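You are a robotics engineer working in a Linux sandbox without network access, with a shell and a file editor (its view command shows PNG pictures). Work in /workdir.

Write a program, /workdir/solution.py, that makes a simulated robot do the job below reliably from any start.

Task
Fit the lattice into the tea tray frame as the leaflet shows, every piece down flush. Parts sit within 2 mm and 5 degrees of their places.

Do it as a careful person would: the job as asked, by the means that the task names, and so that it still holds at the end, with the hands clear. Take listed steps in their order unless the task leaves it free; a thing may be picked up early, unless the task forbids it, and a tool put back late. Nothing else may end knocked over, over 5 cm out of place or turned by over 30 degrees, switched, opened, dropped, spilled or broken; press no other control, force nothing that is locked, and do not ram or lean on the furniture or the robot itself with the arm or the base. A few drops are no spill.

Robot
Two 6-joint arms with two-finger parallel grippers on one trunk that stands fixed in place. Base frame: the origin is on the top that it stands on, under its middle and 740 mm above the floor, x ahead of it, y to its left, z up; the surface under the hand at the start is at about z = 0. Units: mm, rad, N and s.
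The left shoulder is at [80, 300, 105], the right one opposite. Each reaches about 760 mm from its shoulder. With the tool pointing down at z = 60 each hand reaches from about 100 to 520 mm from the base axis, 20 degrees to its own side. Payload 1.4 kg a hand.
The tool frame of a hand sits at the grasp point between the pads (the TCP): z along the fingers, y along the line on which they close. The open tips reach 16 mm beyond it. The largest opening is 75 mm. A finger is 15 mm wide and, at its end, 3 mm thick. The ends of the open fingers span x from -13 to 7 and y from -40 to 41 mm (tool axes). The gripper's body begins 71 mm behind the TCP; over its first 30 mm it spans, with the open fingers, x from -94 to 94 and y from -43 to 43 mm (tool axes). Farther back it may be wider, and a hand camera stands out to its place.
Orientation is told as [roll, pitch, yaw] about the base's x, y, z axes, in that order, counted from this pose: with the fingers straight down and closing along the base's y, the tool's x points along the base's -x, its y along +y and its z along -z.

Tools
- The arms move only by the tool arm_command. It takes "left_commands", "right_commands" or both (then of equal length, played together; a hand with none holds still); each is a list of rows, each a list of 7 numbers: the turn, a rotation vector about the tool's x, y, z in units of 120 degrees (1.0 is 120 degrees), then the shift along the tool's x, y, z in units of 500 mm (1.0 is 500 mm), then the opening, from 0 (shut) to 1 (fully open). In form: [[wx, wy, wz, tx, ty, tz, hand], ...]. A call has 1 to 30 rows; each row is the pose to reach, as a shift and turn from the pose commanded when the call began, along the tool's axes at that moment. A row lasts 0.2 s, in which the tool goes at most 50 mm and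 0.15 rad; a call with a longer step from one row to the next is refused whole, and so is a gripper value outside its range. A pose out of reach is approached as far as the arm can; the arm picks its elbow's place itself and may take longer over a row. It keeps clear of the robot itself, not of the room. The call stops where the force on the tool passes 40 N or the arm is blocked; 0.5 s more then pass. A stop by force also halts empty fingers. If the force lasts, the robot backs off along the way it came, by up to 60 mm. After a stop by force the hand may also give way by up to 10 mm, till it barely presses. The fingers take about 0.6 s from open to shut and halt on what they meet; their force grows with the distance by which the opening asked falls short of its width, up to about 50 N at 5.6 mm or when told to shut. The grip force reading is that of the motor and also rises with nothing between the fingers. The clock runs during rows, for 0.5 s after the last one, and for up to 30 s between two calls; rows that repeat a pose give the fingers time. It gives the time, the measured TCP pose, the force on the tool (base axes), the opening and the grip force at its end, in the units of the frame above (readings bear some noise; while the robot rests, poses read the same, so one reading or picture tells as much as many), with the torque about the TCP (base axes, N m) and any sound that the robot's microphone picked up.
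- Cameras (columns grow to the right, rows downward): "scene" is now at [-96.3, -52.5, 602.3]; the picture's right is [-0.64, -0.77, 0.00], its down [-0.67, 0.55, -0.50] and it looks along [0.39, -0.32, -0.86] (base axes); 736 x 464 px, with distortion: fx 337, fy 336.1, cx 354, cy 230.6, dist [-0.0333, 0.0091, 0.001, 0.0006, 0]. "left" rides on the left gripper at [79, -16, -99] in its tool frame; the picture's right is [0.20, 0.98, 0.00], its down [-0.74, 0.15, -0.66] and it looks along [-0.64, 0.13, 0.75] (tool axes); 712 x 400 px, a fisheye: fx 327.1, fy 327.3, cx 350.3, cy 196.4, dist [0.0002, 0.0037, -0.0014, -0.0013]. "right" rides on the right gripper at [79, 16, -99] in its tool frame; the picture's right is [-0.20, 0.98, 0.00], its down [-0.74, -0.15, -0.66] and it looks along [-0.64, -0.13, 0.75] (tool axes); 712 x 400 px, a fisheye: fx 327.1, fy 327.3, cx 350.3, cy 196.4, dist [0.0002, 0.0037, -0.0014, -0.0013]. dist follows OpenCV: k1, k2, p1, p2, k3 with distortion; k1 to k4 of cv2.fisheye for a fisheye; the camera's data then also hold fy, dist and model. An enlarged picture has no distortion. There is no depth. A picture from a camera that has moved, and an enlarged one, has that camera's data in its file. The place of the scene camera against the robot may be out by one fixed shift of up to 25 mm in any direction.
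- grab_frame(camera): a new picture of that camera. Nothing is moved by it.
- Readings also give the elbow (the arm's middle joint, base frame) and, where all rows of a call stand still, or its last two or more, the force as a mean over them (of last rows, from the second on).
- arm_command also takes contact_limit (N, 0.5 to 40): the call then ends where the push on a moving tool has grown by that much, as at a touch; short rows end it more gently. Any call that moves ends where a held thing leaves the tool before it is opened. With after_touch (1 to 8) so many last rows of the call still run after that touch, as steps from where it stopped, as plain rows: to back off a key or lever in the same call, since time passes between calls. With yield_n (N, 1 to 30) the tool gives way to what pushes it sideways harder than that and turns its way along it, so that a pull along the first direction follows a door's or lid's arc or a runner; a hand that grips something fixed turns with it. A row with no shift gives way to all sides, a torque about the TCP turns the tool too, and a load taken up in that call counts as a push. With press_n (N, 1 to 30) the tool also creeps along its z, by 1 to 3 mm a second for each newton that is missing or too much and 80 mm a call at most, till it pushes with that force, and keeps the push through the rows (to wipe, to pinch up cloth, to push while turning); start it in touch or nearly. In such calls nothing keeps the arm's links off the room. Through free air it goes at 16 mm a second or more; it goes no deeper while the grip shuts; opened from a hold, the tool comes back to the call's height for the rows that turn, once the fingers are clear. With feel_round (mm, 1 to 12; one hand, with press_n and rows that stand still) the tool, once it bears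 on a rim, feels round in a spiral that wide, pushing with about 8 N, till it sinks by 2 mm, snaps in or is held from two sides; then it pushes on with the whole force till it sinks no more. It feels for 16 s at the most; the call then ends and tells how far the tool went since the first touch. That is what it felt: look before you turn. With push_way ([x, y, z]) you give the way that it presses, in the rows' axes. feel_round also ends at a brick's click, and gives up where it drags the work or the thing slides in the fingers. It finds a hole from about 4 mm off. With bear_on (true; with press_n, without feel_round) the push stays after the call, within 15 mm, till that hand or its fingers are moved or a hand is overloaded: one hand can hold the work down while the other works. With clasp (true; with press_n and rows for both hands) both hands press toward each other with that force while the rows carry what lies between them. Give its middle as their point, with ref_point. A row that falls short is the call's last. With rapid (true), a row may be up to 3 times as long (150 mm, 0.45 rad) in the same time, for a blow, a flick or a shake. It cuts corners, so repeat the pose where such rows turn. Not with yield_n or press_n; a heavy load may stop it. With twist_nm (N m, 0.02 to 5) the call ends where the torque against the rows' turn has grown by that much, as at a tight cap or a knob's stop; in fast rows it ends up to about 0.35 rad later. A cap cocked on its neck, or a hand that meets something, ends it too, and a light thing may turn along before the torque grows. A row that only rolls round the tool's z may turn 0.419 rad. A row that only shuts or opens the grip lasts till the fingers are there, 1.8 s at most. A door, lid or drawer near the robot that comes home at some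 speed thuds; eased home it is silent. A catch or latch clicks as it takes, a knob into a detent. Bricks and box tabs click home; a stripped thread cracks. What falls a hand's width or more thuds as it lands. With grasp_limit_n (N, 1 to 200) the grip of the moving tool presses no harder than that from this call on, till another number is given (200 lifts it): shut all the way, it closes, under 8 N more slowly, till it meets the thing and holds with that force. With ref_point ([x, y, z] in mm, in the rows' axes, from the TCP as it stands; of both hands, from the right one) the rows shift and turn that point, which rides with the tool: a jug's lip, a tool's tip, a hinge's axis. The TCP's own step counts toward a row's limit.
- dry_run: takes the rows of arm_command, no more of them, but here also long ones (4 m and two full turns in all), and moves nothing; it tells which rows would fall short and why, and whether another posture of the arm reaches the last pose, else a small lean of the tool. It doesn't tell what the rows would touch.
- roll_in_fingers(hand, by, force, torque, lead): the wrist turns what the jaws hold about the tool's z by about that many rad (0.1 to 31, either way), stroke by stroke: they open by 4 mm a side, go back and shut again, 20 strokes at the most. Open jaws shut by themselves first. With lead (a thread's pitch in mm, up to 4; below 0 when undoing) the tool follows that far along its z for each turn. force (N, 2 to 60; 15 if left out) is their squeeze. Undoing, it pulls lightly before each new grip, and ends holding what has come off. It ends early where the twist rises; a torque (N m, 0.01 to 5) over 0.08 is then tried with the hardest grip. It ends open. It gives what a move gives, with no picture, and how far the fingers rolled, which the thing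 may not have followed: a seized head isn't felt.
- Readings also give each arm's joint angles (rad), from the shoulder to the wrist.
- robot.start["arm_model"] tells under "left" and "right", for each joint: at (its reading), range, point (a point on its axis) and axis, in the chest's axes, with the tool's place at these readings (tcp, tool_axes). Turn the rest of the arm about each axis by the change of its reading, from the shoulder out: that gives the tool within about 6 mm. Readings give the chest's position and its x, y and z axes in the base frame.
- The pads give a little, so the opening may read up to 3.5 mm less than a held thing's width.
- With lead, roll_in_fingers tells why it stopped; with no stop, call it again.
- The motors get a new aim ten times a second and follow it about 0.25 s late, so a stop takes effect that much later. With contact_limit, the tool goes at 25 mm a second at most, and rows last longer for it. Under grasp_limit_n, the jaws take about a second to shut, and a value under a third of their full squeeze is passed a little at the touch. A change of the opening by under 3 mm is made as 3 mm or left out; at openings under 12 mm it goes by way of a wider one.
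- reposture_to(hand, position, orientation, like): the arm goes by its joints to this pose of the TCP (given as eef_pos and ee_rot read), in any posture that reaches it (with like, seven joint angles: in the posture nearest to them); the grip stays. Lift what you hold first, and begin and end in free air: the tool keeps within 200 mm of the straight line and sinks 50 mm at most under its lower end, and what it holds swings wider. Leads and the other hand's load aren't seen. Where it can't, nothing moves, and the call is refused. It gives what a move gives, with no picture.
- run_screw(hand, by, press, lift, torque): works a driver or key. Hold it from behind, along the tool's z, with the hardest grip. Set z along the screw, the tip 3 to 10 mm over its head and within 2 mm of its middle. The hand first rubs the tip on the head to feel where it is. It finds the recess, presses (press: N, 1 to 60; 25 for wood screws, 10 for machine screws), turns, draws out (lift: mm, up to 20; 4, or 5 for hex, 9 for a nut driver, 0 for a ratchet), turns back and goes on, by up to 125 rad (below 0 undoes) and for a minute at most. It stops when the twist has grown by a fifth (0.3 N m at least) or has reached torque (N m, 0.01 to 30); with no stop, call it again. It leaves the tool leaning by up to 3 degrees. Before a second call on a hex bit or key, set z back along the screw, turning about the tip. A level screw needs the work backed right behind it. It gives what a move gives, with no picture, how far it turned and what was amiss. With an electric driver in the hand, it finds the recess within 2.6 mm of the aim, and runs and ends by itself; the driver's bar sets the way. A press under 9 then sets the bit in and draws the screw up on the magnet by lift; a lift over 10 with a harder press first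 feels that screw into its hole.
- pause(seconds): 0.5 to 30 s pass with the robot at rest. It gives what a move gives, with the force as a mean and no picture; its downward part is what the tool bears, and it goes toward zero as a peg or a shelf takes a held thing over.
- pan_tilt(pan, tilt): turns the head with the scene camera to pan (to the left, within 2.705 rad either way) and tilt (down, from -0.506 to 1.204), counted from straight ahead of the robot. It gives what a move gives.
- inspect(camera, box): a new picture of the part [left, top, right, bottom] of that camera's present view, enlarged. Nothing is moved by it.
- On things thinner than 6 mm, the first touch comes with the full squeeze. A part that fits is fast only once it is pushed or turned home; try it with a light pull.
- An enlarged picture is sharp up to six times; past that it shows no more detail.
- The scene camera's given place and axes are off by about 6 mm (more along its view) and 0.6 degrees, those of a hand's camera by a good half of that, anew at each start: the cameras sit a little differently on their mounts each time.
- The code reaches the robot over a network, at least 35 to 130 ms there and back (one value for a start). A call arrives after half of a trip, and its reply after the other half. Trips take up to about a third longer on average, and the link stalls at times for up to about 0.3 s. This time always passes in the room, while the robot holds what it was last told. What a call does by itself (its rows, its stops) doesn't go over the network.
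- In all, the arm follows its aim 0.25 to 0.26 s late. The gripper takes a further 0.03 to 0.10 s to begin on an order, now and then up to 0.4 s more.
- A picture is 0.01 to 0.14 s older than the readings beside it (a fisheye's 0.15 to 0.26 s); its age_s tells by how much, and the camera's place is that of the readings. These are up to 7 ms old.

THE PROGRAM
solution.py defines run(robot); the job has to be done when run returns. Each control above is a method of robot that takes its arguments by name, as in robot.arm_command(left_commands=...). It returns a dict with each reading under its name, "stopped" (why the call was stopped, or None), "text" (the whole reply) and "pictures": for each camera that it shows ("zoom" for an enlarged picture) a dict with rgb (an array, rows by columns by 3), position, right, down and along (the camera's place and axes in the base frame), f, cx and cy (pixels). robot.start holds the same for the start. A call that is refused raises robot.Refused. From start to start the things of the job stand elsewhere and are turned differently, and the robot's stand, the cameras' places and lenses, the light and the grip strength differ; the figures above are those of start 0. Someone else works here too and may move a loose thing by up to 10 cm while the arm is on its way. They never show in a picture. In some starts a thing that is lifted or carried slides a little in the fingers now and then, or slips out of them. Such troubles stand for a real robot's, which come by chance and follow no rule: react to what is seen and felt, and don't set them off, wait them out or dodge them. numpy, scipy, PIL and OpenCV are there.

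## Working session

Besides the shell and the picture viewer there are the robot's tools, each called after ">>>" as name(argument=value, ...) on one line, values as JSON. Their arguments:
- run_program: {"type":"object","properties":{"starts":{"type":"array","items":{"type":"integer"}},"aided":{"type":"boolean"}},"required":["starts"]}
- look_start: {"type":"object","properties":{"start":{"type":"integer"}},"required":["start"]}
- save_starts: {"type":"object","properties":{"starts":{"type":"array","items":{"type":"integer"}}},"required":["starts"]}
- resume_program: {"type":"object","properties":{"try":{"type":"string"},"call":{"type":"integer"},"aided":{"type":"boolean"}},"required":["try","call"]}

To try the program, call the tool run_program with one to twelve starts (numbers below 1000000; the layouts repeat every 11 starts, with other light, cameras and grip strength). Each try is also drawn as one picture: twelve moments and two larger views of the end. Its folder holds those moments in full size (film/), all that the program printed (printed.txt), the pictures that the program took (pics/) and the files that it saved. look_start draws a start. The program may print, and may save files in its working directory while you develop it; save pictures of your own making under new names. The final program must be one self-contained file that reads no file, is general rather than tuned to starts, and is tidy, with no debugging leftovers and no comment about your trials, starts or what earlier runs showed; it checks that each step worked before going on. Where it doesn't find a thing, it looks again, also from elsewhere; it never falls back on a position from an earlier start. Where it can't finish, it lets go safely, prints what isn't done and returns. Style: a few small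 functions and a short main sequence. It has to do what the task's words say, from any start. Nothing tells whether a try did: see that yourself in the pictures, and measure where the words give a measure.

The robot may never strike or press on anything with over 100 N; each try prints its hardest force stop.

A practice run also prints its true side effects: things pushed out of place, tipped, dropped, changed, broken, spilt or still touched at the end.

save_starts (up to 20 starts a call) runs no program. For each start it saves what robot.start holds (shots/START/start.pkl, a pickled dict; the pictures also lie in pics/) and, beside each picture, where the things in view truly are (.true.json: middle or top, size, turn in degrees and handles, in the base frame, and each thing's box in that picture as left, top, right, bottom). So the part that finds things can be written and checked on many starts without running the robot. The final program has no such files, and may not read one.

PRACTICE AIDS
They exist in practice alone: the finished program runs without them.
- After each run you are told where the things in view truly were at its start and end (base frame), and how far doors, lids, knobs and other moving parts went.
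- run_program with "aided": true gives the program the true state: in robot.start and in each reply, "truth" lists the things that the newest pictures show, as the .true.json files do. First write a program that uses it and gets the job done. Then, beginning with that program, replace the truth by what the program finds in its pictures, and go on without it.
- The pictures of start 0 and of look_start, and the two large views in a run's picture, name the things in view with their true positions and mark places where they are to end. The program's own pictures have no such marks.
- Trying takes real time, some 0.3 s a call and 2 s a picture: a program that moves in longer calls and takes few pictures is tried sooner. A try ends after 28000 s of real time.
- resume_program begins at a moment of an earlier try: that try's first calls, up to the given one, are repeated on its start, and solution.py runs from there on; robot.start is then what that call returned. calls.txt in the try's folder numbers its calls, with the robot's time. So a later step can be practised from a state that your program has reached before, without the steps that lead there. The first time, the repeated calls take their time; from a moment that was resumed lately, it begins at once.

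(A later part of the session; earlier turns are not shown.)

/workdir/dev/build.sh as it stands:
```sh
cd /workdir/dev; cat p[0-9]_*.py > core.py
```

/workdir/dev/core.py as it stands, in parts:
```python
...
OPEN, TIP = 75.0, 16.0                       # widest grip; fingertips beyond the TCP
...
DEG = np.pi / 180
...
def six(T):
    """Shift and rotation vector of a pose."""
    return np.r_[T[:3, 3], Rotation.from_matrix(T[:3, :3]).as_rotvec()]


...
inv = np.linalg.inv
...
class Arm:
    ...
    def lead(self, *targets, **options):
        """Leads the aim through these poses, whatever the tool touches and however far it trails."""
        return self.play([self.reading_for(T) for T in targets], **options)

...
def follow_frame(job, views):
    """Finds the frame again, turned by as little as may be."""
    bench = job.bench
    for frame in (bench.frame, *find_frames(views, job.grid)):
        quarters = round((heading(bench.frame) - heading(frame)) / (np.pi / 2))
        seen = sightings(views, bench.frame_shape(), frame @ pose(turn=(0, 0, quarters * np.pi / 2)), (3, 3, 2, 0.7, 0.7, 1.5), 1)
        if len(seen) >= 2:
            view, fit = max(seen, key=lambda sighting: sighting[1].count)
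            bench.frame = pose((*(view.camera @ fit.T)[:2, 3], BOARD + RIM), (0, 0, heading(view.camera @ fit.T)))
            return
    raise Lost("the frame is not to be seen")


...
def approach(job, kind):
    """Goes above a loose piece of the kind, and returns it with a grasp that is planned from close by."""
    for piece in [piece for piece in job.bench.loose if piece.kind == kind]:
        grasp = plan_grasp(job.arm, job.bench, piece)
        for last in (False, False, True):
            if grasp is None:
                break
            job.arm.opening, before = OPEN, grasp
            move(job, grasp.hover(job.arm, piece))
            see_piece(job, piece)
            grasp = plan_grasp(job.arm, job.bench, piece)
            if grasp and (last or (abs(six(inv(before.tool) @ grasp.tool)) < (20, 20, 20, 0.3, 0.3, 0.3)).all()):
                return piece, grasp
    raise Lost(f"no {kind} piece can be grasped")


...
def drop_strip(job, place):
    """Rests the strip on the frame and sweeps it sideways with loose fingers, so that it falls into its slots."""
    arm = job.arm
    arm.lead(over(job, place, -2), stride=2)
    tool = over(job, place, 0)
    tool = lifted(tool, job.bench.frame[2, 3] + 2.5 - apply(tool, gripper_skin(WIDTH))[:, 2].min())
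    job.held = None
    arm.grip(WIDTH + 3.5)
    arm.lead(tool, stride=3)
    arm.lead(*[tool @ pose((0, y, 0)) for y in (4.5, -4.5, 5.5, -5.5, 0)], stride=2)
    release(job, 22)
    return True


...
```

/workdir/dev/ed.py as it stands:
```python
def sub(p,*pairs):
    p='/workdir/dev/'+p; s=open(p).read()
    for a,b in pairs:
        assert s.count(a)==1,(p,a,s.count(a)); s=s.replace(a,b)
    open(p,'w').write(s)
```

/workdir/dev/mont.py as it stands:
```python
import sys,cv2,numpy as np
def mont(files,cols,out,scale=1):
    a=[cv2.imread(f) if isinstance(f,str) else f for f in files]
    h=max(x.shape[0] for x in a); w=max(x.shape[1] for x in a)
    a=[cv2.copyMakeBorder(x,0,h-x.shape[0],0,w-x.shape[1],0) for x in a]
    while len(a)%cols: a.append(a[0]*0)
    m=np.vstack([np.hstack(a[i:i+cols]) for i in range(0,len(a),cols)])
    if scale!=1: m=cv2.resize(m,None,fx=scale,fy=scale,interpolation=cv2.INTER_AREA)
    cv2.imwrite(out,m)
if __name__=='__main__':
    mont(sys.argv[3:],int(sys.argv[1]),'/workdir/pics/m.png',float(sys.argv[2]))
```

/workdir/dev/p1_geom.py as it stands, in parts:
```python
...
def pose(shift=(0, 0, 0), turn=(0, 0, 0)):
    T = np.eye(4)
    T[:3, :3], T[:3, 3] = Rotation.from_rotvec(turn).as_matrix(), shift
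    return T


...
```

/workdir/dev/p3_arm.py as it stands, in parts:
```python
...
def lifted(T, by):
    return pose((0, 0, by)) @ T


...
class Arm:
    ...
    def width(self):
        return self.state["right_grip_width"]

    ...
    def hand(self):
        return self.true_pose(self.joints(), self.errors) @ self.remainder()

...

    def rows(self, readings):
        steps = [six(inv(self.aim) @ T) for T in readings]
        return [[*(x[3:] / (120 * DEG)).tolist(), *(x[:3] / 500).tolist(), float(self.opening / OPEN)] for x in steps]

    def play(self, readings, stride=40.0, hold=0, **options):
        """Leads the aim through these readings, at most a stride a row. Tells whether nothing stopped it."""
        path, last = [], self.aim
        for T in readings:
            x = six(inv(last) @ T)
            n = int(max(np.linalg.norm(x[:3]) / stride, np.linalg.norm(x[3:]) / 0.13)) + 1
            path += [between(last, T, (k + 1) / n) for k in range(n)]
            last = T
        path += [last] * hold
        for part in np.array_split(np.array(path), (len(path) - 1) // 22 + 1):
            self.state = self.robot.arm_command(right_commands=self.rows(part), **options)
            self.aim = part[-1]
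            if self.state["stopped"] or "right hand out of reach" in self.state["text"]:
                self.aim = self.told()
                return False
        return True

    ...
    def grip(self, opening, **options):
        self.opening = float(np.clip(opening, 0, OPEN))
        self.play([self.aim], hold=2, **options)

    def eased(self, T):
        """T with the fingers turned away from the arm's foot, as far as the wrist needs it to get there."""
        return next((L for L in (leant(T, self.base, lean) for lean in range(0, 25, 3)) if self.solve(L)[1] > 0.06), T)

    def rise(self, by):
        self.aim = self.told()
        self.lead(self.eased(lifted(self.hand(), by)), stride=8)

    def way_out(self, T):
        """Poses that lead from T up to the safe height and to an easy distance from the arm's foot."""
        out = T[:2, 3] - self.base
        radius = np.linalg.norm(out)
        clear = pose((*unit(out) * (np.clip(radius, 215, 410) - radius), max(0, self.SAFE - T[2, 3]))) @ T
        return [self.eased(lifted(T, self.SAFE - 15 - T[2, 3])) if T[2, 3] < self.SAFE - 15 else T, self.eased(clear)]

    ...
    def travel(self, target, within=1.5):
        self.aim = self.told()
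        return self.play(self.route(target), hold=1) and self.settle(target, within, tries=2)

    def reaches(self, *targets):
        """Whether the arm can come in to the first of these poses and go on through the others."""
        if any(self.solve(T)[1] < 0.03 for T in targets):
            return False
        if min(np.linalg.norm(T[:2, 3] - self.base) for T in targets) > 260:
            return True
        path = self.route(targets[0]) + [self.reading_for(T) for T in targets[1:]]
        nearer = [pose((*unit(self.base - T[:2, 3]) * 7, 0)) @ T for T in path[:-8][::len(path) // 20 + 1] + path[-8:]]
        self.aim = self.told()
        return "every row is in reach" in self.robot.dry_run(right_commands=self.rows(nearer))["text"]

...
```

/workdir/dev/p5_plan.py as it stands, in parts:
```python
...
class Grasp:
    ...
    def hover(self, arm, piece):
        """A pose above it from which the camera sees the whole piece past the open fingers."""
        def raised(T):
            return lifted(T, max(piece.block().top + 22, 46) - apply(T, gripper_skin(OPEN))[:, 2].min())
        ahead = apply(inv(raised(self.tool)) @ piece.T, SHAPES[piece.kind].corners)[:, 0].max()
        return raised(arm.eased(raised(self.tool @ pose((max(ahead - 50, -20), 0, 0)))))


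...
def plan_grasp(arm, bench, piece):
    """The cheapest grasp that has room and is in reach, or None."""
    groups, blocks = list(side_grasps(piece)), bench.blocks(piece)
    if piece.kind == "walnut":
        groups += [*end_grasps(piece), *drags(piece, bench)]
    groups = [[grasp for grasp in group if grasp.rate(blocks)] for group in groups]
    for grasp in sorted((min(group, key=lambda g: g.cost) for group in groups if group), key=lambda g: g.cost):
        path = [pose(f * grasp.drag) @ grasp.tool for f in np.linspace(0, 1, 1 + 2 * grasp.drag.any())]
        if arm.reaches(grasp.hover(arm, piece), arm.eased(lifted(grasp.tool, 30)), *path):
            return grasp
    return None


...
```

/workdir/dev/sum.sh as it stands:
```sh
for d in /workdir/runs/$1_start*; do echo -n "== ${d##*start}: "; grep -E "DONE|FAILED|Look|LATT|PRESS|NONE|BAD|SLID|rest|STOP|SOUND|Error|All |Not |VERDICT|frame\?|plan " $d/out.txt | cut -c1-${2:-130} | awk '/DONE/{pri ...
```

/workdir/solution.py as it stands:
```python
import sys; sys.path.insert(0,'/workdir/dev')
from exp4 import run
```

```bash
cd /workdir/dev && python - <<'E'
from ed import sub
sub('p3_arm.py',('''    def rows(self, readings):
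        steps = [six(inv(self.aim) @ T) for T in readings]
        return [[*(x[3:] / (120 * DEG)).tolist(), *(x[:3] / 500).tolist(), float(self.opening / OPEN)] for x in steps]
''','''    def rows(self, readings, opening):
        steps = [six(inv(self.aim) @ T) for T in readings]
        return [[*(x[3:] / (120 * DEG)).tolist(), *(x[:3] / 500).tolist(), float(opening / OPEN)] for x in steps]
'''),('self.rows(part), **options','self.rows(part, self.opening), **options'),
('def reaches(self, *targets):','def reaches(self, *targets, opening=0):'),
('self.rows(nearer))','self.rows(nearer, opening))'))
sub('p5_plan.py',('''        """A pose above it from which the camera sees the whole piece past the open fingers."""''','''        """A pose above it from which the camera sees the piece past the fingers."""'''),
('''arm.eased(lifted(grasp.tool, 30)), *path):''','''arm.eased(lifted(grasp.tool, 30)), *path, opening=grasp.opening):'''))
sub('p6_job.py',('''            job.arm.opening, before = OPEN, grasp
''','''            job.arm.opening, before = grasp.opening if kind == "walnut" else OPEN, grasp
'''),
('''    bench = job.bench
    if not job.held:
        job.arm.grip(max(job.arm.width(), 0) + 6)
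        job.arm.rise(np.clip(70 - job.arm.hand()[2, 3], 0, None))
        job.arm.opening = OPEN
''','''    arm, bench = job.arm, job.bench
    if not job.held:
        arm.grip(max(arm.width(), 0) + 6)
        arm.rise(np.clip(70 - arm.hand()[2, 3], 0, None))
        arm.travel(arm.way_out(arm.hand())[-1], 10)
        arm.opening = OPEN
'''))
E
sh build.sh; cd ..; for f in runs/024_start*/out.txt runs/023_start*/out.txt; do echo == $f; grep -E "held|lined|seat|got" $f | awk '/ w |walnut/{exit} {print}' | head -0; awk '/DONE padauk 6/{exit} /held/{h=$0} /lined/{l=$0} /seat \[/{ if (h!="") print substr(h,index(h,"held")+5,95), "|", substr(l,index(l,"lined")+6), "|", $3,$4; h=""}' $f; done | cut -c1-200
```

```text
== runs/024_start33/out.txt
1 0.82/129 [26.8 0.1 -14.1 -0.1 -0.1 0.0] true- [0.8 0.2 0.3] t 0  | [0.2 -0.9] | [0.2 0.2]
5 0.84/130 [25.8 0.2 -14.6 -0.1 0.2 0.0] true- [0.8 0.4 -0.3] t 0  | [0.2 0.1] | [-0.2 0.2]
9 0.89/133 [26.1 0.0 -14.0 0.0 -0.1 0.1] true- [-0.1 -0.4 -1.4] t 0  | [-0.2 0.6] | [0.2 -0.2]
13 0.84/93 [25.4 0.1 -14.5 -0.2 -0.2 0.0] true- [-0.2 -0.5 -0.7] t 0  | [-0.2 -0.1] | [0.5 -0.2]
17 0.82/93 [25.4 0.1 -13.1 -0.1 -0.1 0.1] true- [-0.4 -0.8 -0.3] t 0  | [-0.2 0.0] | [0.0 -0.2]
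21 0.81/93 [26.7 0.0 -18.3 -0.0 0.2 -0.0] true- [0.1 0.4 0.7] t 0  | [-0.8 -0.1] [0.0 0.1] | [5.5 18.0]
25 0.77/92 [25.9 0.2 -14.0 -0.1 -0.1 -0.0] true- [-0.1 -1.1 -0.5] t 0  | [1.5 -0.1] [0.2 -0.5] | [-0.5 0.0]
== runs/024_start35/out.txt
1 0.83/125 [25.9 0.1 -13.9 -0.0 -0.1 0.1] true- [0.1 0.1 -1.7] t 1  | [-0.0 0.5] | [0.2 0.2]
5 0.88/127 [26.1 0.1 -14.0 0.0 0.0 0.1] true- [-0.8 -0.4 -1.5] t 1  | [0.3 0.1] | [0.2 0.0]
9 0.86/127 [26.6 -0.0 -15.4 0.1 -0.1 0.0] true- [-0.6 -0.2 -0.4] t 1  | [-0.1 0.1] | [0.0 0.0]
13 0.78/91 [25.0 -0.1 -13.8 0.0 -0.1 0.0] true- [-0.4 -0.9 -0.3] t 1  | [-0.7 -0.3] [0.2 0.6] | [-0.5 0.0]
17 0.88/91 [25.9 -0.0 -12.9 -0.1 -0.2 0.1] true- [-0.8 0.0 0.3] t 0  | [0.8 0.1] [0.8 -0.4] [0.5 -0.4] | [0.5 -0.5]
21 0.94/93 [25.1 0.1 -15.3 0.1 0.0 0.0] true- [-0.8 -0.1 -0.2] t 1  | [0.7 -0.3] [-1.5 0.1] [0.3 -0.2] | [-0.5 0.0]
== runs/024_start40/out.txt
1 0.84/122 [26.3 0.1 -13.4 -0.1 -0.1 -0.0] true- [0.8 0.2 -0.3] t 0  | [0.0 0.7] | [0.0 0.5]
5 0.86/122 [25.5 0.1 -14.4 0.0 0.2 0.1] true- [0.4 1.2 0.2] t 1  | [0.3 -1.1] [0.2 0.1] | [-0.5 0.5]
9 0.87/123 [25.7 0.0 -13.7 -0.1 0.0 -0.1] true- [-0.3 -0.5 0.5] t 1  | [-0.2 0.6] | [18.5 -0.2]
13 0.84/123 [22.7 0.2 -14.2 -0.2 -0.3 -0.2] true- [0.6 0.1 -1.0] t 1  | [-0.2 -0.1] | [0.2 0.0]
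17 0.88/85 [25.4 -0.0 -15.4 -0.0 0.3 -0.1] true- [-1.3 -0.2 0.6] t 0  | [-0.8 0.5] [-0.1 0.7] | [-0.2 0.0]
21 0.90/84 [26.0 0.0 -13.6 0.1 -0.1 0.1] true- [-0.8 -0.6 0.5] t 0  | [0.1 -0.4] | [-0.2 -0.2]
25 0.88/83 [26.3 -0.0 -13.4 -0.1 -0.1 0.1] true- [0.2 -0.1 -0.1] t 1  | [-0.1 0.2] | [-0.2 0.0]
== runs/024_start43/out.txt
1 0.87/136 [26.0 -0.2 -13.0 0.2 0.0 0.2] true- [0.2 -0.2 0.3] t 0  | [-0.0 -0.7] | [0.2 -0.2]
5 0.92/136 [26.3 -0.2 -14.3 -0.0 0.0 0.0] true- [-0.6 -0.3 -0.3] t 0  | [-0.4 -0.5] | [0.0 0.0]
9 0.92/135 [26.0 -0.2 -12.4 0.2 -0.2 0.1] true- [-0.5 -0.6 -0.0] t 0  | [-0.5 0.5] | [0.2 0.0]
13 0.83/102 [26.7 -0.2 -14.3 -0.0 -0.3 0.1] true- [-0.4 -0.2 -0.2] t 0  | [-0.4 -0.1] | [-0.5 0.0]
17 0.86/103 [26.7 -0.1 -14.2 -0.2 -0.0 0.2] true- [-0.7 1.6 -0.4] t 0  | [0.7 0.2] [-0.2 0.2] | [6.2 17.8]
21 0.88/98 [25.0 -0.0 -14.1 -0.2 -0.1 0.0] true- [0.4 0.3 -0.1] t 1  | [-0.2 0.1] | [0.0 -0.2]
25 0.89/107 [27.5 -0.2 -15.6 -0.3 -0.1 0.0] true- [-0.6 -0.2 0.5] t 1  | [1.1 0.1] [0.3 0.2] | [-0.2 -0.2]
== runs/023_start22/out.txt
== runs/023_start24/out.txt
== runs/023_start29/out.txt
== runs/023_start32/out.txt
```

```bash
cd /workdir/dev && python - <<'E'
from ed import sub
sub('p6_job.py',('''    arm.lead(*[tool @ pose((0, y, 0)) for y in (4.5, -4.5, 5.5, -5.5, 0)], stride=2)
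''','''    strokes = [(0, 4.5), (0, -4.5), (3, 5.5), (3, -5.5), (-3, 5.5), (-3, -5.5), (0, 5.5), (0, 0)]
    arm.lead(*[tool @ pose((x, y, 0)) for x, y in strokes], stride=2)
'''),('sweeps it sideways with loose fingers','sweeps it to and fro with loose fingers'))
E
sh build.sh; echo "import sys; sys.path.insert(0,'/workdir/dev')
from tracer import run" > ../solution.py
```

```text
(no output)
```

>>> run_program(starts=[54,34,36,37,38,39,41,42], aided=true)

```text
start 54: the program ran to its end; ended at 1192 s after 1683 calls; force stops 0; side effects: none; picture: runs/027_start54/film.png
truly, at the start (base frame, mm): tea tray frame middle [320.0, -300.0, 21.0], turned -90.0 degrees; maple lattice strip middle [280.0, 40.0, 18.0], turned 0.0 degrees; maple lattice strip middle [280.0, -5.0, 18.0], turned 0.0 degrees; maple lattice strip middle [280.0, -50.0, 18.0], turned 0.0 degrees; padauk lattice strip middle [280.0, -550.0, 18.0], turned 0.0 degrees; padauk lattice strip middle [280.0, -595.0, 18.0], turned 0.0 degrees; padauk lattice strip middle [280.0, -640.0, 18.0], turned 0.0 degrees; walnut diagonal middle [168.0, -108.0, 18.0], turned -81.0 degrees; walnut diagonal middle [152.0, -300.0, 5.0], turned -96.0 degrees; walnut diagonal middle [233.0, -477.0, 18.0], turned 92.0 degrees; walnut diagonal middle [80.0, -468.0, 9.0], turned -166.0 degrees; walnut diagonal middle [295.0, -95.0, 18.0], turned 0.0 degrees; walnut diagonal middle [295.0, -140.0, 18.0], turned 0.0 degrees; walnut diagonal middle [285.0, -716.0, 5.0], turned -5.0 degrees; walnut diagonal middle [295.0, -460.0, 18.0], turned 0.0 degrees; mdf backing board middle [430.0, 250.0, 9.0], turned -90.0 degrees
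truly, at the end (base frame, mm): tea tray frame middle [320.0, -300.0, 21.0], turned -90.0 degrees; maple lattice strip middle [269.0, -300.0, 23.0], turned -90.0 degrees; maple lattice strip middle [320.0, -300.0, 23.0], turned -90.0 degrees; maple lattice strip middle [371.0, -300.0, 23.0], turned -90.0 degrees; padauk lattice strip middle [320.0, -351.0, 23.0], turned 0.0 degrees; padauk lattice strip middle [320.0, -300.0, 23.0], turned 0.0 degrees; padauk lattice strip middle [320.0, -249.0, 23.0], turned 0.0 degrees; walnut diagonal middle [243.0, -275.0, 23.0], turned -135.0 degrees; walnut diagonal middle [145.0, -282.0, 5.0], turned -115.0 degrees; walnut diagonal middle [396.0, -274.0, 23.0], turned 135.0 degrees; walnut diagonal middle [243.0, -325.0, 23.0], turned 135.0 degrees; walnut diagonal middle [345.0, -376.0, 23.0], turned 45.0 degrees; walnut diagonal middle [346.0, -223.0, 23.0], turned -45.0 degrees; walnut diagonal middle [294.0, -224.0, 23.0], turned -135.0 degrees; walnut diagonal middle [396.0, -325.0, 23.0], turned 45.0 degrees; mdf backing board middle [430.0, 250.0, 9.0], turned -90.0 degrees

start 34: the program ran to its end; ended at 902 s after 608 calls; force stops 0; side effects: none; picture: runs/027_start34/film.png
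truly, at the start (base frame, mm): tea tray frame middle [320.0, -300.0, 21.0], turned -90.0 degrees; maple lattice strip middle [280.0, 40.0, 18.0], turned 0.0 degrees; maple lattice strip middle [280.0, -5.0, 18.0], turned 0.0 degrees; maple lattice strip middle [280.0, -50.0, 18.0], turned 0.0 degrees; padauk lattice strip middle [280.0, -550.0, 18.0], turned 0.0 degrees; padauk lattice strip middle [365.0, -590.0, 18.0], turned -9.0 degrees; padauk lattice strip middle [280.0, -640.0, 18.0], turned 0.0 degrees; walnut diagonal middle [145.0, -93.0, 14.0], turned -30.0 degrees; walnut diagonal middle [151.0, -178.0, 15.0], turned -161.0 degrees; walnut diagonal middle [259.0, -503.0, 18.0], turned 23.0 degrees; walnut diagonal middle [166.0, -503.0, 18.0], turned 8.0 degrees; walnut diagonal middle [295.0, -95.0, 18.0], turned 0.0 degrees; walnut diagonal middle [295.0, -140.0, 18.0], turned 0.0 degrees; walnut diagonal middle [353.0, -714.0, 10.0], turned -122.0 degrees; walnut diagonal middle [295.0, -460.0, 18.0], turned 0.0 degrees; mdf backing board middle [430.0, 250.0, 9.0], turned -90.0 degrees
truly, at the end (base frame, mm): tea tray frame middle [320.0, -300.0, 21.0], turned -90.0 degrees; maple lattice strip middle [320.0, -300.0, 23.0], turned 90.0 degrees; maple lattice strip middle [269.0, -300.0, 23.0], turned 90.0 degrees; maple lattice strip middle [371.0, -300.0, 23.0], turned 90.0 degrees; padauk lattice strip middle [320.0, -300.0, 23.0], turned 0.0 degrees; padauk lattice strip middle [320.0, -351.0, 23.0], turned 0.0 degrees; padauk lattice strip middle [320.0, -249.0, 23.0], turned 0.0 degrees; walnut diagonal middle [243.0, -274.0, 23.0], turned -135.0 degrees; walnut diagonal middle [244.0, -325.0, 23.0], turned 135.0 degrees; walnut diagonal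 middle [346.0, -223.0, 23.0], turned -45.0 degrees; walnut diagonal middle [295.0, -224.0, 23.0], turned 45.0 degrees; walnut diagonal middle [396.0, -326.0, 23.0], turned 45.0 degrees; walnut diagonal middle [345.0, -377.0, 23.0], turned 45.0 degrees; walnut diagonal middle [295.0, -377.0, 23.0], turned -45.0 degrees; walnut diagonal middle [397.0, -274.0, 23.0], turned -45.0 degrees; mdf backing board middle [430.0, 250.0, 9.0], turned -90.0 degrees

start 36: the program ran to its end; ended at 795 s after 575 calls; force stops 0; side effects: none; picture: runs/027_start36/film.png
truly, at the start (base frame, mm): tea tray frame middle [320.0, -300.0, 21.0], turned -90.0 degrees; maple lattice strip middle [360.0, 40.0, 18.0], turned -178.0 degrees; maple lattice strip middle [280.0, -5.0, 18.0], turned 0.0 degrees; maple lattice strip middle [280.0, -50.0, 18.0], turned 0.0 degrees; padauk lattice strip middle [280.0, -550.0, 18.0], turned 0.0 degrees; padauk lattice strip middle [280.0, -595.0, 18.0], turned 0.0 degrees; padauk lattice strip middle [280.0, -640.0, 18.0], turned 0.0 degrees; walnut diagonal middle [91.0, -83.0, 9.0], turned 132.0 degrees; walnut diagonal middle [205.0, -505.0, 18.0], turned 0.0 degrees; walnut diagonal middle [169.0, -469.0, 18.0], turned 179.0 degrees; walnut diagonal middle [295.0, -95.0, 18.0], turned 0.0 degrees; walnut diagonal middle [295.0, -140.0, 18.0], turned 0.0 degrees; walnut diagonal middle [287.0, -684.0, 18.0], turned 12.0 degrees; walnut diagonal middle [295.0, -460.0, 18.0], turned 0.0 degrees; mdf backing board middle [430.0, 250.0, 9.0], turned -90.0 degrees; lattice tray job board middle [320.0, -300.0, 5.0], turned -90.0 degrees
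truly, at the end (base frame, mm): tea tray frame middle [320.0, -300.0, 21.0], turned -90.0 degrees; maple lattice strip middle [269.0, -300.0, 23.0], turned 90.0 degrees; maple lattice strip middle [320.0, -300.0, 23.0], turned -90.0 degrees; maple lattice strip middle [371.0, -300.0, 23.0], turned -90.0 degrees; padauk lattice strip middle [320.0, -249.0, 23.0], turned 0.0 degrees; padauk lattice strip middle [320.0, -300.0, 23.0], turned 0.0 degrees; padauk lattice strip middle [320.0, -351.0, 23.0], turned 0.0 degrees; walnut diagonal middle [295.0, -376.0, 23.0], turned 135.0 degrees; walnut diagonal middle [295.0, -224.0, 23.0], turned -135.0 degrees; walnut diagonal middle [397.0, -325.0, 23.0], turned -135.0 degrees; walnut diagonal middle [244.0, -275.0, 23.0], turned -135.0 degrees; walnut diagonal middle [346.0, -223.0, 23.0], turned -45.0 degrees; walnut diagonal middle [346.0, -376.0, 23.0], turned 45.0 degrees; walnut diagonal middle [243.0, -326.0, 23.0], turned -45.0 degrees; walnut diagonal middle [397.0, -274.0, 23.0], turned -45.0 degrees; mdf backing board middle [430.0, 250.0, 9.0], turned -90.0 degrees

start 37: the program ran to its end; ended at 800 s after 565 calls; force stops 0; side effects: none; picture: runs/027_start37/film.png
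truly, at the start (base frame, mm): tea tray frame middle [320.0, -300.0, 21.0], turned -90.0 degrees; maple lattice strip middle [280.0, 40.0, 18.0], turned 0.0 degrees; maple lattice strip middle [280.0, -5.0, 18.0], turned 0.0 degrees; maple lattice strip middle [280.0, -50.0, 18.0], turned 0.0 degrees; padauk lattice strip middle [333.0, -582.0, 18.0], turned 179.0 degrees; padauk lattice strip middle [320.0, -683.0, 18.0], turned 176.0 degrees; padauk lattice strip middle [280.0, -640.0, 18.0], turned 0.0 degrees; walnut diagonal middle [95.0, -126.0, 9.0], turned -26.0 degrees; walnut diagonal middle [203.0, -457.0, 18.0], turned -82.0 degrees; walnut diagonal middle [205.0, -505.0, 18.0], turned 0.0 degrees; walnut diagonal middle [109.0, -467.0, 9.0], turned 48.0 degrees; walnut diagonal middle [295.0, -95.0, 18.0], turned 0.0 degrees; walnut diagonal middle [295.0, -140.0, 18.0], turned 0.0 degrees; walnut diagonal middle [309.0, -531.0, 18.0], turned 115.0 degrees; walnut diagonal middle [295.0, -460.0, 18.0], turned 0.0 degrees; mdf backing board middle [430.0, 250.0, 9.0], turned -90.0 degrees
truly, at the end (base frame, mm): tea tray frame middle [320.0, -300.0, 21.0], turned -90.0 degrees; maple lattice strip middle [320.0, -300.0, 23.0], turned 90.0 degrees; maple lattice strip middle [269.0, -300.0, 23.0], turned 90.0 degrees; maple lattice strip middle [371.0, -300.0, 23.0], turned -90.0 degrees; padauk lattice strip middle [320.0, -300.0, 23.0], turned 180.0 degrees; padauk lattice strip middle [320.0, -351.0, 23.0], turned -180.0 degrees; padauk lattice strip middle [320.0, -249.0, 23.0], turned 0.0 degrees; walnut diagonal middle [295.0, -376.0, 23.0], turned 135.0 degrees; walnut diagonal middle [243.0, -275.0, 23.0], turned 45.0 degrees; walnut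 diagonal middle [396.0, -325.0, 23.0], turned 45.0 degrees; walnut diagonal middle [294.0, -224.0, 23.0], turned 45.0 degrees; walnut diagonal middle [345.0, -224.0, 23.0], turned -45.0 degrees; walnut diagonal middle [345.0, -377.0, 23.0], turned 45.0 degrees; walnut diagonal middle [243.0, -325.0, 23.0], turned 135.0 degrees; walnut diagonal middle [396.0, -274.0, 23.0], turned -45.0 degrees; mdf backing board middle [430.0, 250.0, 9.0], turned -90.0 degrees

start 38: the program ran to its end; ended at 808 s after 611 calls; force stops 0; side effects: none; picture: runs/027_start38/film.png
truly, at the start (base frame, mm): tea tray frame middle [320.0, -300.0, 21.0], turned -90.0 degrees; maple lattice strip middle [280.0, 40.0, 18.0], turned 0.0 degrees; maple lattice strip middle [280.0, -5.0, 18.0], turned 0.0 degrees; maple lattice strip middle [280.0, -50.0, 18.0], turned 0.0 degrees; padauk lattice strip middle [280.0, -550.0, 18.0], turned 0.0 degrees; padauk lattice strip middle [357.0, -685.0, 18.0], turned 172.0 degrees; padauk lattice strip middle [374.0, -592.0, 18.0], turned 11.0 degrees; walnut diagonal middle [156.0, -115.0, 9.0], turned 86.0 degrees; walnut diagonal middle [106.0, -186.0, 9.0], turned -99.0 degrees; walnut diagonal middle [205.0, -505.0, 18.0], turned 0.0 degrees; walnut diagonal middle [100.0, -509.0, 9.0], turned -60.0 degrees; walnut diagonal middle [295.0, -95.0, 18.0], turned 0.0 degrees; walnut diagonal middle [295.0, -140.0, 18.0], turned 0.0 degrees; walnut diagonal middle [295.0, -505.0, 18.0], turned 0.0 degrees; walnut diagonal middle [291.0, -432.0, 18.0], turned -2.0 degrees; mdf backing board middle [430.0, 250.0, 9.0], turned -90.0 degrees
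truly, at the end (base frame, mm): tea tray frame middle [320.0, -300.0, 21.0], turned -90.0 degrees; maple lattice strip middle [269.0, -300.0, 23.0], turned -90.0 degrees; maple lattice strip middle [320.0, -300.0, 23.0], turned -90.0 degrees; maple lattice strip middle [371.0, -300.0, 23.0], turned -90.0 degrees; padauk lattice strip middle [320.0, -300.0, 23.0], turned 0.0 degrees; padauk lattice strip middle [320.0, -351.0, 23.0], turned -180.0 degrees; padauk lattice strip middle [320.0, -249.0, 23.0], turned 0.0 degrees; walnut diagonal middle [294.0, -376.0, 23.0], turned -45.0 degrees; walnut diagonal middle [244.0, -325.0, 23.0], turned 135.0 degrees; walnut diagonal middle [396.0, -274.0, 23.0], turned -46.0 degrees; walnut diagonal middle [295.0, -223.0, 23.0], turned 45.0 degrees; walnut diagonal middle [345.0, -376.0, 23.0], turned 45.0 degrees; walnut diagonal middle [345.0, -223.0, 23.0], turned -45.0 degrees; walnut diagonal middle [397.0, -325.0, 23.0], turned 44.0 degrees; walnut diagonal middle [243.0, -274.0, 23.0], turned 45.0 degrees; mdf backing board middle [430.0, 250.0, 9.0], turned -90.0 degrees

start 39: the program ran to its end; ended at 784 s after 560 calls; force stops 0; side effects: none; picture: runs/027_start39/film.png
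truly, at the start (base frame, mm): tea tray frame middle [320.0, -300.0, 21.0], turned -90.0 degrees; maple lattice strip middle [280.0, 40.0, 18.0], turned 0.0 degrees; maple lattice strip middle [280.0, -5.0, 18.0], turned 0.0 degrees; maple lattice strip middle [280.0, -50.0, 18.0], turned 0.0 degrees; padauk lattice strip middle [280.0, -550.0, 18.0], turned 0.0 degrees; padauk lattice strip middle [374.0, -598.0, 18.0], turned 4.0 degrees; padauk lattice strip middle [280.0, -640.0, 18.0], turned 0.0 degrees; walnut diagonal middle [142.0, -110.0, 14.0], turned 16.0 degrees; walnut diagonal middle [94.0, -159.0, 9.0], turned 16.0 degrees; walnut diagonal middle [67.0, -463.0, 9.0], turned 166.0 degrees; walnut diagonal middle [220.0, -482.0, 18.0], turned -130.0 degrees; walnut diagonal middle [295.0, -95.0, 18.0], turned 0.0 degrees; walnut diagonal middle [295.0, -140.0, 18.0], turned 0.0 degrees; walnut diagonal middle [295.0, -460.0, 18.0], turned 0.0 degrees; mdf backing board middle [430.0, 250.0, 9.0], turned -90.0 degrees; buffing cloth middle [128.0, -859.0, 20.0], its own corners [[16.0, -883.0, 1.0], [123.0, -880.0, 1.0], [251.0, -781.0, 1.0], [109.0, -914.0, 22.0]], 20% lying open
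truly, at the end (base frame, mm): tea tray frame middle [320.0, -300.0, 21.0], turned -90.0 degrees; maple lattice strip middle [269.0, -300.0, 23.0], turned 90.0 degrees; maple lattice strip middle [320.0, -300.0, 23.0], turned 90.0 degrees; maple lattice strip middle [371.0, -300.0, 23.0], turned 90.0 degrees; padauk lattice strip middle [320.0, -351.0, 23.0], turned 0.0 degrees; padauk lattice strip middle [320.0, -300.0, 23.0], turned 0.0 degrees; padauk lattice strip middle [320.0, -249.0, 23.0], turned 0.0 degrees; walnut diagonal middle [244.0, -325.0, 23.0], turned -45.0 degrees; walnut diagonal middle [243.0, -275.0, 23.0], turned 45.0 degrees; walnut diagonal middle [294.0, -376.0, 23.0], turned 136.0 degrees; walnut diagonal middle [396.0, -275.0, 23.0], turned 136.0 degrees; walnut diagonal middle [346.0, -377.0, 23.0], turned 45.0 degrees; walnut diagonal middle [346.0, -223.0, 23.0], turned -45.0 degrees; walnut diagonal middle [294.0, -224.0, 23.0], turned 45.0 degrees; walnut diagonal middle [396.0, -325.0, 23.0], turned 45.0 degrees; mdf backing board middle [430.0, 250.0, 9.0], turned -90.0 degrees

start 41: the program ran to its end; ended at 841 s after 565 calls; force stops 0; side effects: none; picture: runs/027_start41/film.png
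truly, at the start (base frame, mm): tea tray frame middle [320.0, -300.0, 21.0], turned -90.0 degrees; maple lattice strip middle [280.0, 40.0, 18.0], turned 0.0 degrees; maple lattice strip middle [280.0, -5.0, 18.0], turned 0.0 degrees; maple lattice strip middle [390.0, -40.0, 18.0], turned -177.0 degrees; padauk lattice strip middle [283.0, -567.0, 18.0], turned 178.0 degrees; padauk lattice strip middle [280.0, -595.0, 18.0], turned 0.0 degrees; padauk lattice strip middle [280.0, -640.0, 18.0], turned 0.0 degrees; walnut diagonal middle [112.0, -108.0, 9.0], turned -9.0 degrees; walnut diagonal middle [130.0, -176.0, 9.0], turned 51.0 degrees; walnut diagonal middle [110.0, -485.0, 9.0], turned 72.0 degrees; walnut diagonal middle [218.0, -473.0, 18.0], turned 170.0 degrees; walnut diagonal middle [295.0, -95.0, 18.0], turned 0.0 degrees; walnut diagonal middle [295.0, -140.0, 18.0], turned 0.0 degrees; walnut diagonal middle [295.0, -505.0, 18.0], turned 0.0 degrees; walnut diagonal middle [295.0, -460.0, 18.0], turned 0.0 degrees; mdf backing board middle [430.0, 250.0, 9.0], turned -90.0 degrees
truly, at the end (base frame, mm): tea tray frame middle [367.0, -323.0, 20.0], turned -90.0 degrees; maple lattice strip middle [418.0, -322.0, 23.0], turned -90.0 degrees; maple lattice strip middle [316.0, -323.0, 23.0], turned -90.0 degrees; maple lattice strip middle [367.0, -323.0, 23.0], turned 90.0 degrees; padauk lattice strip middle [363.0, -374.0, 35.0], turned -180.0 degrees; padauk lattice strip middle [367.0, -323.0, 23.0], turned 0.0 degrees; padauk lattice strip middle [366.0, -272.0, 23.0], turned 0.0 degrees; walnut diagonal middle [112.0, -108.0, 9.0], turned -9.0 degrees; walnut diagonal middle [130.0, -176.0, 9.0], turned 51.0 degrees; walnut diagonal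 middle [110.0, -485.0, 9.0], turned 72.0 degrees; walnut diagonal middle [218.0, -473.0, 18.0], turned 170.0 degrees; walnut diagonal middle [295.0, -95.0, 18.0], turned 0.0 degrees; walnut diagonal middle [295.0, -140.0, 18.0], turned 0.0 degrees; walnut diagonal middle [295.0, -505.0, 18.0], turned 0.0 degrees; walnut diagonal middle [295.0, -460.0, 18.0], turned 0.0 degrees; mdf backing board middle [430.0, 250.0, 9.0], turned -90.0 degrees

start 42: the program ran to its end; ended at 1003 s after 762 calls; force stops 0; side effects: none; picture: runs/027_start42/film.png
truly, at the start (base frame, mm): tea tray frame middle [320.0, -300.0, 21.0], turned -90.0 degrees; maple lattice strip middle [323.0, 17.0, 18.0], turned -180.0 degrees; maple lattice strip middle [280.0, -5.0, 18.0], turned 0.0 degrees; maple lattice strip middle [365.0, -49.0, 18.0], turned -177.0 degrees; padauk lattice strip middle [280.0, -550.0, 18.0], turned 0.0 degrees; padauk lattice strip middle [280.0, -595.0, 18.0], turned 0.0 degrees; padauk lattice strip middle [280.0, -640.0, 18.0], turned 0.0 degrees; walnut diagonal middle [205.0, -95.0, 18.0], turned 0.0 degrees; walnut diagonal middle [145.0, -296.0, 14.0], turned -26.0 degrees; walnut diagonal middle [80.0, -473.0, 9.0], turned -105.0 degrees; walnut diagonal middle [205.0, -460.0, 18.0], turned 0.0 degrees; walnut diagonal middle [295.0, -95.0, 18.0], turned 0.0 degrees; walnut diagonal middle [295.0, -140.0, 18.0], turned 0.0 degrees; walnut diagonal middle [277.0, -712.0, 5.0], turned -6.0 degrees; walnut diagonal middle [295.0, -460.0, 18.0], turned 0.0 degrees; mdf backing board middle [430.0, 250.0, 9.0], turned -90.0 degrees
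truly, at the end (base frame, mm): tea tray frame middle [366.0, -329.0, 20.0], turned -90.0 degrees; maple lattice strip middle [314.0, -328.0, 23.0], turned 90.0 degrees; maple lattice strip middle [366.0, -328.0, 23.0], turned -90.0 degrees; maple lattice strip middle [416.0, -329.0, 23.0], turned 90.0 degrees; padauk lattice strip middle [365.0, -328.0, 23.0], turned 0.0 degrees; padauk lattice strip middle [366.0, -379.0, 23.0], turned 0.0 degrees; padauk lattice strip middle [366.0, -277.0, 23.0], turned 0.0 degrees; walnut diagonal middle [442.0, -303.0, 23.0], turned 136.0 degrees; walnut diagonal middle [340.0, -252.0, 23.0], turned 44.0 degrees; walnut diagonal middle [289.0, -354.0, 23.0], turned -45.0 degrees; walnut diagonal middle [391.0, -405.0, 23.0], turned 46.0 degrees; walnut diagonal middle [289.0, -303.0, 23.0], turned 45.0 degrees; walnut diagonal middle [442.0, -354.0, 23.0], turned 45.0 degrees; walnut diagonal middle [340.0, -405.0, 23.0], turned 135.0 degrees; walnut diagonal middle [391.0, -252.0, 23.0], turned -45.0 degrees; mdf backing board middle [430.0, 250.0, 9.0], turned -90.0 degrees
```

```bash
cd /workdir && sh dev/sum.sh 027 140 30
```

```text
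== 34: m1 m2 m3 p4 p5 p6 w7 w8 w9 w10 w11 w12 w13 
   772 plan sides (350,-711,27 y44 p0 r0) open 36 cost 22 dry 24 
   780 plan sides (352,-715,27 y56 p0 r0) open 36 cost 23 dry 0 
   792 rest (334,-108,26 y35 p0 r0) piece (334,-108,14 y35 p-0 r-90) 
   826 rest (324,-103,31 y-25 p45 r0) piece (334,-108,18 y65 p0 r-174) w14 
   All pieces are fitted and flush. 
   902 VERDICT ok 
== 36: m1 m2 m3 p4 p5 p6 w7 w8 w9 w10 w11 w12 w13 
   705 STOP None at (83,-74,72 y135 p0 r1) [1.6 -0.0 0.0 2.0 1.1 1.6 -0.8] rows 18  z of: [0.0, -0.175]|chest position: [-0.1, 0.1, 105.0]|ches 
   Looking again: the arm was stopped on its way. w14 
   All pieces are fitted and flush. 
   795 VERDICT ok 
== 37: m1 m2 m3 p4 p5 p6 w7 w8 
   501 ON LATTICE [0.0 0.2 16.3 0.1 -0.1 0.2] w9 w10 w11 w12 w13 w14 
   All pieces are fitted and flush. 
   800 VERDICT ok 
== 38: 
   85 held 1 0.77/127 [24.7 0.3 -14.2 0.1 0.0 0.1] true- [-0.0 -0.2 -5.4] t 4 SLID m1 m2 m3 p4 p5 p6 w7 w8 w9 w10 w11 
   643 plan sides (107,-187,24 y46 p-0 r-0) open 45 cost 20 dry 30 
   652 plan sides (109,-185,23 y45 p-15 r-0) open 45 cost 25 dry 29 
   676 held 45 0.86/125 [2.2 -0.1 -14.5 0.1 -15.6 0.1] true- [0.7 0.7 0.9] t 15 SLID w12 w13 w14 
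   All pieces are fitted and flush. 
   808 VERDICT ok 
== 39: m1 m2 m3 p4 p5 p6 w7 w8 w9 
   545 held 37 0.74/129 [0.9 -0.1 -13.9 -0.1 -0.3 0.0] true- [-0.5 -0.2 0.1] t 2 SLID w10 
   595 held 41 0.77/115 [-0.7 -0.2 -14.6 0.2 -15.1 0.1] true- [-0.9 -0.4 0.6] t 15 SLID w11 w12 
   702 held 49 0.77/128 [0.0 -0.5 -13.4 0.1 8.0 0.2] true- [-1.6 0.9 2.1] t 8 SLID w13 w14 
   All pieces are fitted and flush. 
   784 VERDICT ok 
== 41: 
   Looking again: the frame is not to be seen. 
   127 held 1 0.86/128 [25.9 -0.2 -14.3 -0.0 -0.2 -0.2] true- [-0.2 4.3 0.7] t 1 SLID 
   127 frame? 2 0.26 362 [0.0 0.0 0.0 0.0 0.0 -0.0] 
   Looking again: the frame is not where it was. 
   177 held 3 0.90/129 [26.0 -0.4 -14.2 -0.1 -0.2 -0.2] true- [-1.4 4.8 0.5] t 1 SLID 
   177 frame? 4 1.00 366 [-4.4 -0.7 0.9 0.1 -0.2 -0.2] m1 
   224 held 8 0.89/129 [25.6 -0.3 -13.7 0.1 -0.3 0.1] true- [-0.6 5.2 1.3] t 1 SLID 
   224 frame? 9 1.00 427 [-3.4 -0.1 -0.1 0.2 0.0 -0.2] m2 
   274 held 13 0.90/129 [25.2 -0.1 -13.9 -0.1 -0.2 -0.2] true- [0.8 5.0 0.9] t 1 SLID 
   298 frame? 14 0.97 467 [3.3 1.1 -0.8 0.1 0.0 0.0] 
   Looking again: a maple piece has not gone into its place. 
   361 frame? 18 1.00 508 [-4.1 0.7 -0.2 -0.1 -0.1 -0.1] 
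   362 held BAD 19 0.50/126 [24.6 0.3 -14.8 0.0 -0.1 -0.3] true- [0.1 4.4 -6.3] t 3 SLID 
   362 rest (253,-0,33 y28 p0 r0) piece (276,12,18 y28 p0 r0) 
   395 held 21 0.92/130 [24.8 -0.2 -13.1 0.1 -0.4 0.1] true- [0.5 4.8 1.5] t 0 SLID 
   420 frame? 22 0.99 475 [3.2 0.1 -1.2 -0.0 0.2 -0.2] m3 
   445 held 26 0.87/87 [26.5 -0.3 -13.3 0.0 0.1 0.1] true- [2.9 0.6 1.4] t 1 SLID p4 p5 
   Looking again: a padauk piece has not gone into its place. 
   632 frame? 38 1.00 737 [-4.7 0.7 1.9 0.2 -0.1 0.0] 
   Looking again: a padauk piece has not gone into its place. 
   720 frame? 43 1.00 748 [-3.9 1.0 1.2 0.1 -0.2 0.1] 
   721 held 44 0.83/86 [26.5 -0.2 -13.1 -0.1 -0.1 0.0] true- [-1.5 0.2 -1.6] t 2 SLID 
   Looking again: a padauk piece has not gone into its place. 
   812 frame? 48 1.00 738 [-4.1 1.3 1.7 0.1 -0.1 0.1] 
   Looking again: a padauk piece has not gone into its place. 
   Error too many surveys 
   841 VERDICT missing 14 m(371,-300,23 y90 p0 r0) m(320,-300,23 y90 p0 r0) m(269,-300,23 y90 p0 r0) 
== 42: 
   86 frame? 2 0.43 329 [0.0 0.0 0.0 0.0 0.0 0.0] 
   Looking again: the frame is not where it was. m1 m2 m3 p4 p5 p6 
   490 frame? 29 1.00 677 [-3.7 -1.3 -0.1 -0.1 0.2 -0.2] w7 
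   544 frame? 34 1.00 587 [4.0 -0.6 0.8 -0.1 0.1 0.1] w8 
   570 frame? 38 0.99 867 [-4.6 -0.0 -1.0 0.1 -0.1 -0.1] w9 w10 
   686 held 46 0.69/133 [-0.6 -0.4 -13.3 0.1 -0.3 0.1] true- [-1.0 -0.1 1.1] t 2 SLID w11 w12 
   779 plan sides (151,-297,27 y-30 p-20 r0) open 27 cost 21 dry 43 
   788 plan sides (149,-300,27 y-43 p-20 r3) open 35 cost 30 dry 56 
   808 rest (328,-512,30 y-160 p-30 r0) piece (335,-509,18 y-160 p-0 r0) w13 
   871 plan ends (280,-709,18 y-95 p15 r-0) open 68 cost 34 dry 1 
   890 plan ends (280,-711,18 y-95 p15 r-1) open 74 cost 32 dry 0 
   897 plan ends (280,-712,18 y-96 p15 r-0) open 74 cost 32 dry 0 
   908 rest (337,-507,29 y-130 p15 r0) piece (335,-509,14 y-40 p0 r90) 
   934 rest (326,-520,32 y50 p45 r0) piece (335,-509,18 y140 p0 r6) w14 
   All pieces are fitted and flush. 
   1003 VERDICT missing 14 m(371,-300,23 y90 p0 r0) m(320,-300,23 y90 p0 r0) m(269,-300,23 y90 p0 r0) 
== 54: m1 m2 m3 p4 
   279 held 17 0.55/86 [26.5 0.3 -13.1 0.0 -0.1 -0.1] true- [-2.0 -0.1 -8.4] t 4 SLID p5 p6 w7 w8 w9 w10 w11 w12 
   648 plan drag (149,-299,26 y-31 p-13 r-8) open 0 cost 137 dry 47 
   657 plan drag (153,-307,25 y90 p-0 r15) open 0 cost 137 dry 21 
   674 plan drag (153,-307,25 y90 p-0 r15) open 0 cost 137 dry 21 
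   690 plan ends (147,-211,19 y-5 p15 r0) open 68 cost 37 dry 6 
   Looking again: a walnut piece is not where it was. 
   732 plan NONE (144,-288,4 y62 p-0 r90) dry 126 
   732 plan ends (285,-711,18 y-93 p15 r-0) open 74 cost 31 dry 0 
   762 plan ends (285,-712,18 y-94 p15 r-0) open 74 cost 31 dry 0 
   774 rest (338,-486,25 y-125 p15 r0) piece (335,-489,14 y-35 p0 r90) 
   799 rest (328,-500,30 y55 p45 r0) piece (335,-489,18 y145 p0 r6) w13 
   868 plan drag (141,-287,26 y-31 p-11 r-10) open 0 cost 132 dry 61 
   882 plan drag (141,-286,26 y-31 p-11 r-10) open 0 cost 131 dry 65 
   906 plan sides (144,-199,20 y28 p-0 r-0) open 43 cost 55 dry 24 
   Looking again: a walnut piece is not where it was. 
   950 plan NONE (145,-282,4 y64 p-0 r90) dry 121 
   Looking again: no walnut piece can be grasped. 
   1006 plan NONE (145,-282,4 y65 p-0 r90) dry 120 
   Looking again: no walnut piece can be grasped. 
   1061 plan NONE (145,-282,4 y64 p-0 r90) dry 120 
   Looking again: no walnut piece can be grasped. 
   1117 plan NONE (145,-282,4 y64 p-0 r90) dry 121 
   Looking again: no walnut piece can be grasped. 
   1171 plan NONE (145,-283,4 y64 p0 r90) dry 122 
   Looking again: no walnut piece can be grasped. 
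   Error too many surveys 
   1171 VERDICT missing 1 w(294,-376,23 y-45 p0 r0) 
```

```bash
cd /workdir && head -22 runs/027_start41/out.txt | cut -c1-200; echo; head -14 runs/027_start42/out.txt | cut -c1-200; grep -B3 -A6 STOP runs/027_start36/out.txt | cut -c1-200; python dev/mont.py 2 0.72 runs/027_start38/d001_held.jpg runs/027_start54/d017_held.jpg runs/027_start41/d001_held.jpg runs/027_start41/d019_held.jpg
```

```text
Looking again: the frame is not to be seen.
82 cal [6, 11] [302.8 -296.8 32.0] [0.2 0.4 -3.3]
82 survey 13 frame (320,-299,32 y0 p0 r0)
112 see 0 m (281,39,18 y-0 p0 r0) -> (280,38,19 y0 p-1 r-0) 0.90 13 TRUE(280,40,18 y0 t0)
119 got w 8.20 [26.0 -14.4 -0.2]
127 held 1 0.86/128 [25.9 -0.2 -14.3 -0.0 -0.2 -0.2] true- [-0.2 4.3 0.7] t 1 SLID
127 frame? 2 0.26 362 [0.0 0.0 0.0 0.0 0.0 -0.0]
Looking again: the frame is not where it was.
158 survey 13 w(110,-487,8 y69 p0 r-0) frame (367,-323,32 y1 p0 r0)
177 held 3 0.90/129 [26.0 -0.4 -14.2 -0.1 -0.2 -0.2] true- [-1.4 4.8 0.5] t 1 SLID
177 frame? 4 1.00 366 [-4.4 -0.7 0.9 0.1 -0.2 -0.2]
184 lined [-0.1 0.2]
205 seat [0.0 0.8] 5 [0.0 0.0] 6 [0.0 1.5] TRUE(417,-322,23 y-89 t0)
205 DONE maple 1 call 125 real 203
210 see 7 m (391,-41,18 y3 p-0 r0) -> (390,-42,19 y3 p-1 r0) 0.85 13 TRUE(390,-40,18 y-177 t0)
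218 got w 8.20 [26.1 -13.8 -0.3]
224 held 8 0.89/129 [25.6 -0.3 -13.7 0.1 -0.3 0.1] true- [-0.6 5.2 1.3] t 1 SLID
224 frame? 9 1.00 427 [-3.4 -0.1 -0.1 0.2 0.0 -0.2]
231 lined [-0.0 -0.2]
251 seat [0.2 -0.2] 10 [0.0 0.0] 11 [0.5 -0.5] TRUE(366,-323,23 y90 t0)
251 DONE maple 2 call 155 real 227
258 see 12 m (283,-6,18 y0 p-0 r0) -> (279,-8,19 y0 p-1 r0) 0.88 13 TRUE(280,-5,18 y0 t0)

47 cal [6, 10] [300.4 -304.9 32.0] [4.8 -1.7 -4.8]
47 survey 14 w(145,-295,13 y152 p-10 r0) w(278,-712,4 y-3 p-0 r90) frame (320,-300,32 y-0 p0 r0)
70 see 0 m (365,-49,18 y3 p-0 r0) -> (365,-49,19 y3 p-1 r-0) 0.90 13 TRUE(365,-49,18 y-177 t0)
78 got w 8.00 [27.2 -13.0 -0.4]
86 held 1 0.90/140 [25.9 0.2 -13.2 -0.1 -0.4 0.2] true- [0.6 -1.3 -2.4] t 1 
86 frame? 2 0.43 329 [0.0 0.0 0.0 0.0 0.0 0.0]
Looking again: the frame is not where it was.
114 survey 13 frame (366,-329,32 y-0 p0 r0)
131 held 3 0.89/141 [26.0 0.2 -13.4 -0.1 -0.5 0.3] true- [0.3 0.6 -2.0] t 1 
138 lined [-0.1 0.1]
159 seat [0.2 0.0] 4 [0.5 0.5] 5 [0.0 -0.5] TRUE(416,-329,23 y90 t0)
159 DONE maple 1 call 96 real 175
167 see 6 m (282,-4,19 y-0 p1 r0) -> (281,-5,19 y0 p1 r0) 0.94 13 TRUE(280,-5,18 y0 t0)
175 got w 8.00 [25.1 -13.4 0.0]
701 sunk [-0.0 -0.4 12.9 0.1 0.3 -0.1]
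705 seat [-0.5 -0.5] 50 [-0.5 -0.5] 51 [-0.5 -0.5] TRUE(295,-224,23 y-135 t0)
705 DONE walnut 13 call 504 real 521
705 STOP None at (83,-74,72 y135 p0 r1) [1.6 -0.0 0.0 2.0 1.1 1.6 -0.8] rows 18  z of: [0.0, -0.175]|chest position: [-0.1, 0.1, 105.0]|chest axes: [[1.0, 0.0, 0.0], [0.0, 1.0, 0.0], [0.0, 0.0, 1.0]]|
Looking again: the arm was stopped on its way.
744 survey 1 frame (320,-300,32 y0 p0 r0)
755 see 52 w (91,-83,9 y131 p0 r0) -> (91,-83,9 y132 p-0 r0) 0.88 13 TRUE(91,-83,9 y132 t0)
764 got w 7.80 [-0.1 -15.5 -0.2]
772 held 53 0.74/133 [0.0 0.1 -15.4 0.1 -0.2 -0.0] true- [-0.2 0.1 2.0] t 0 
780 lined [0.3 0.2]
```

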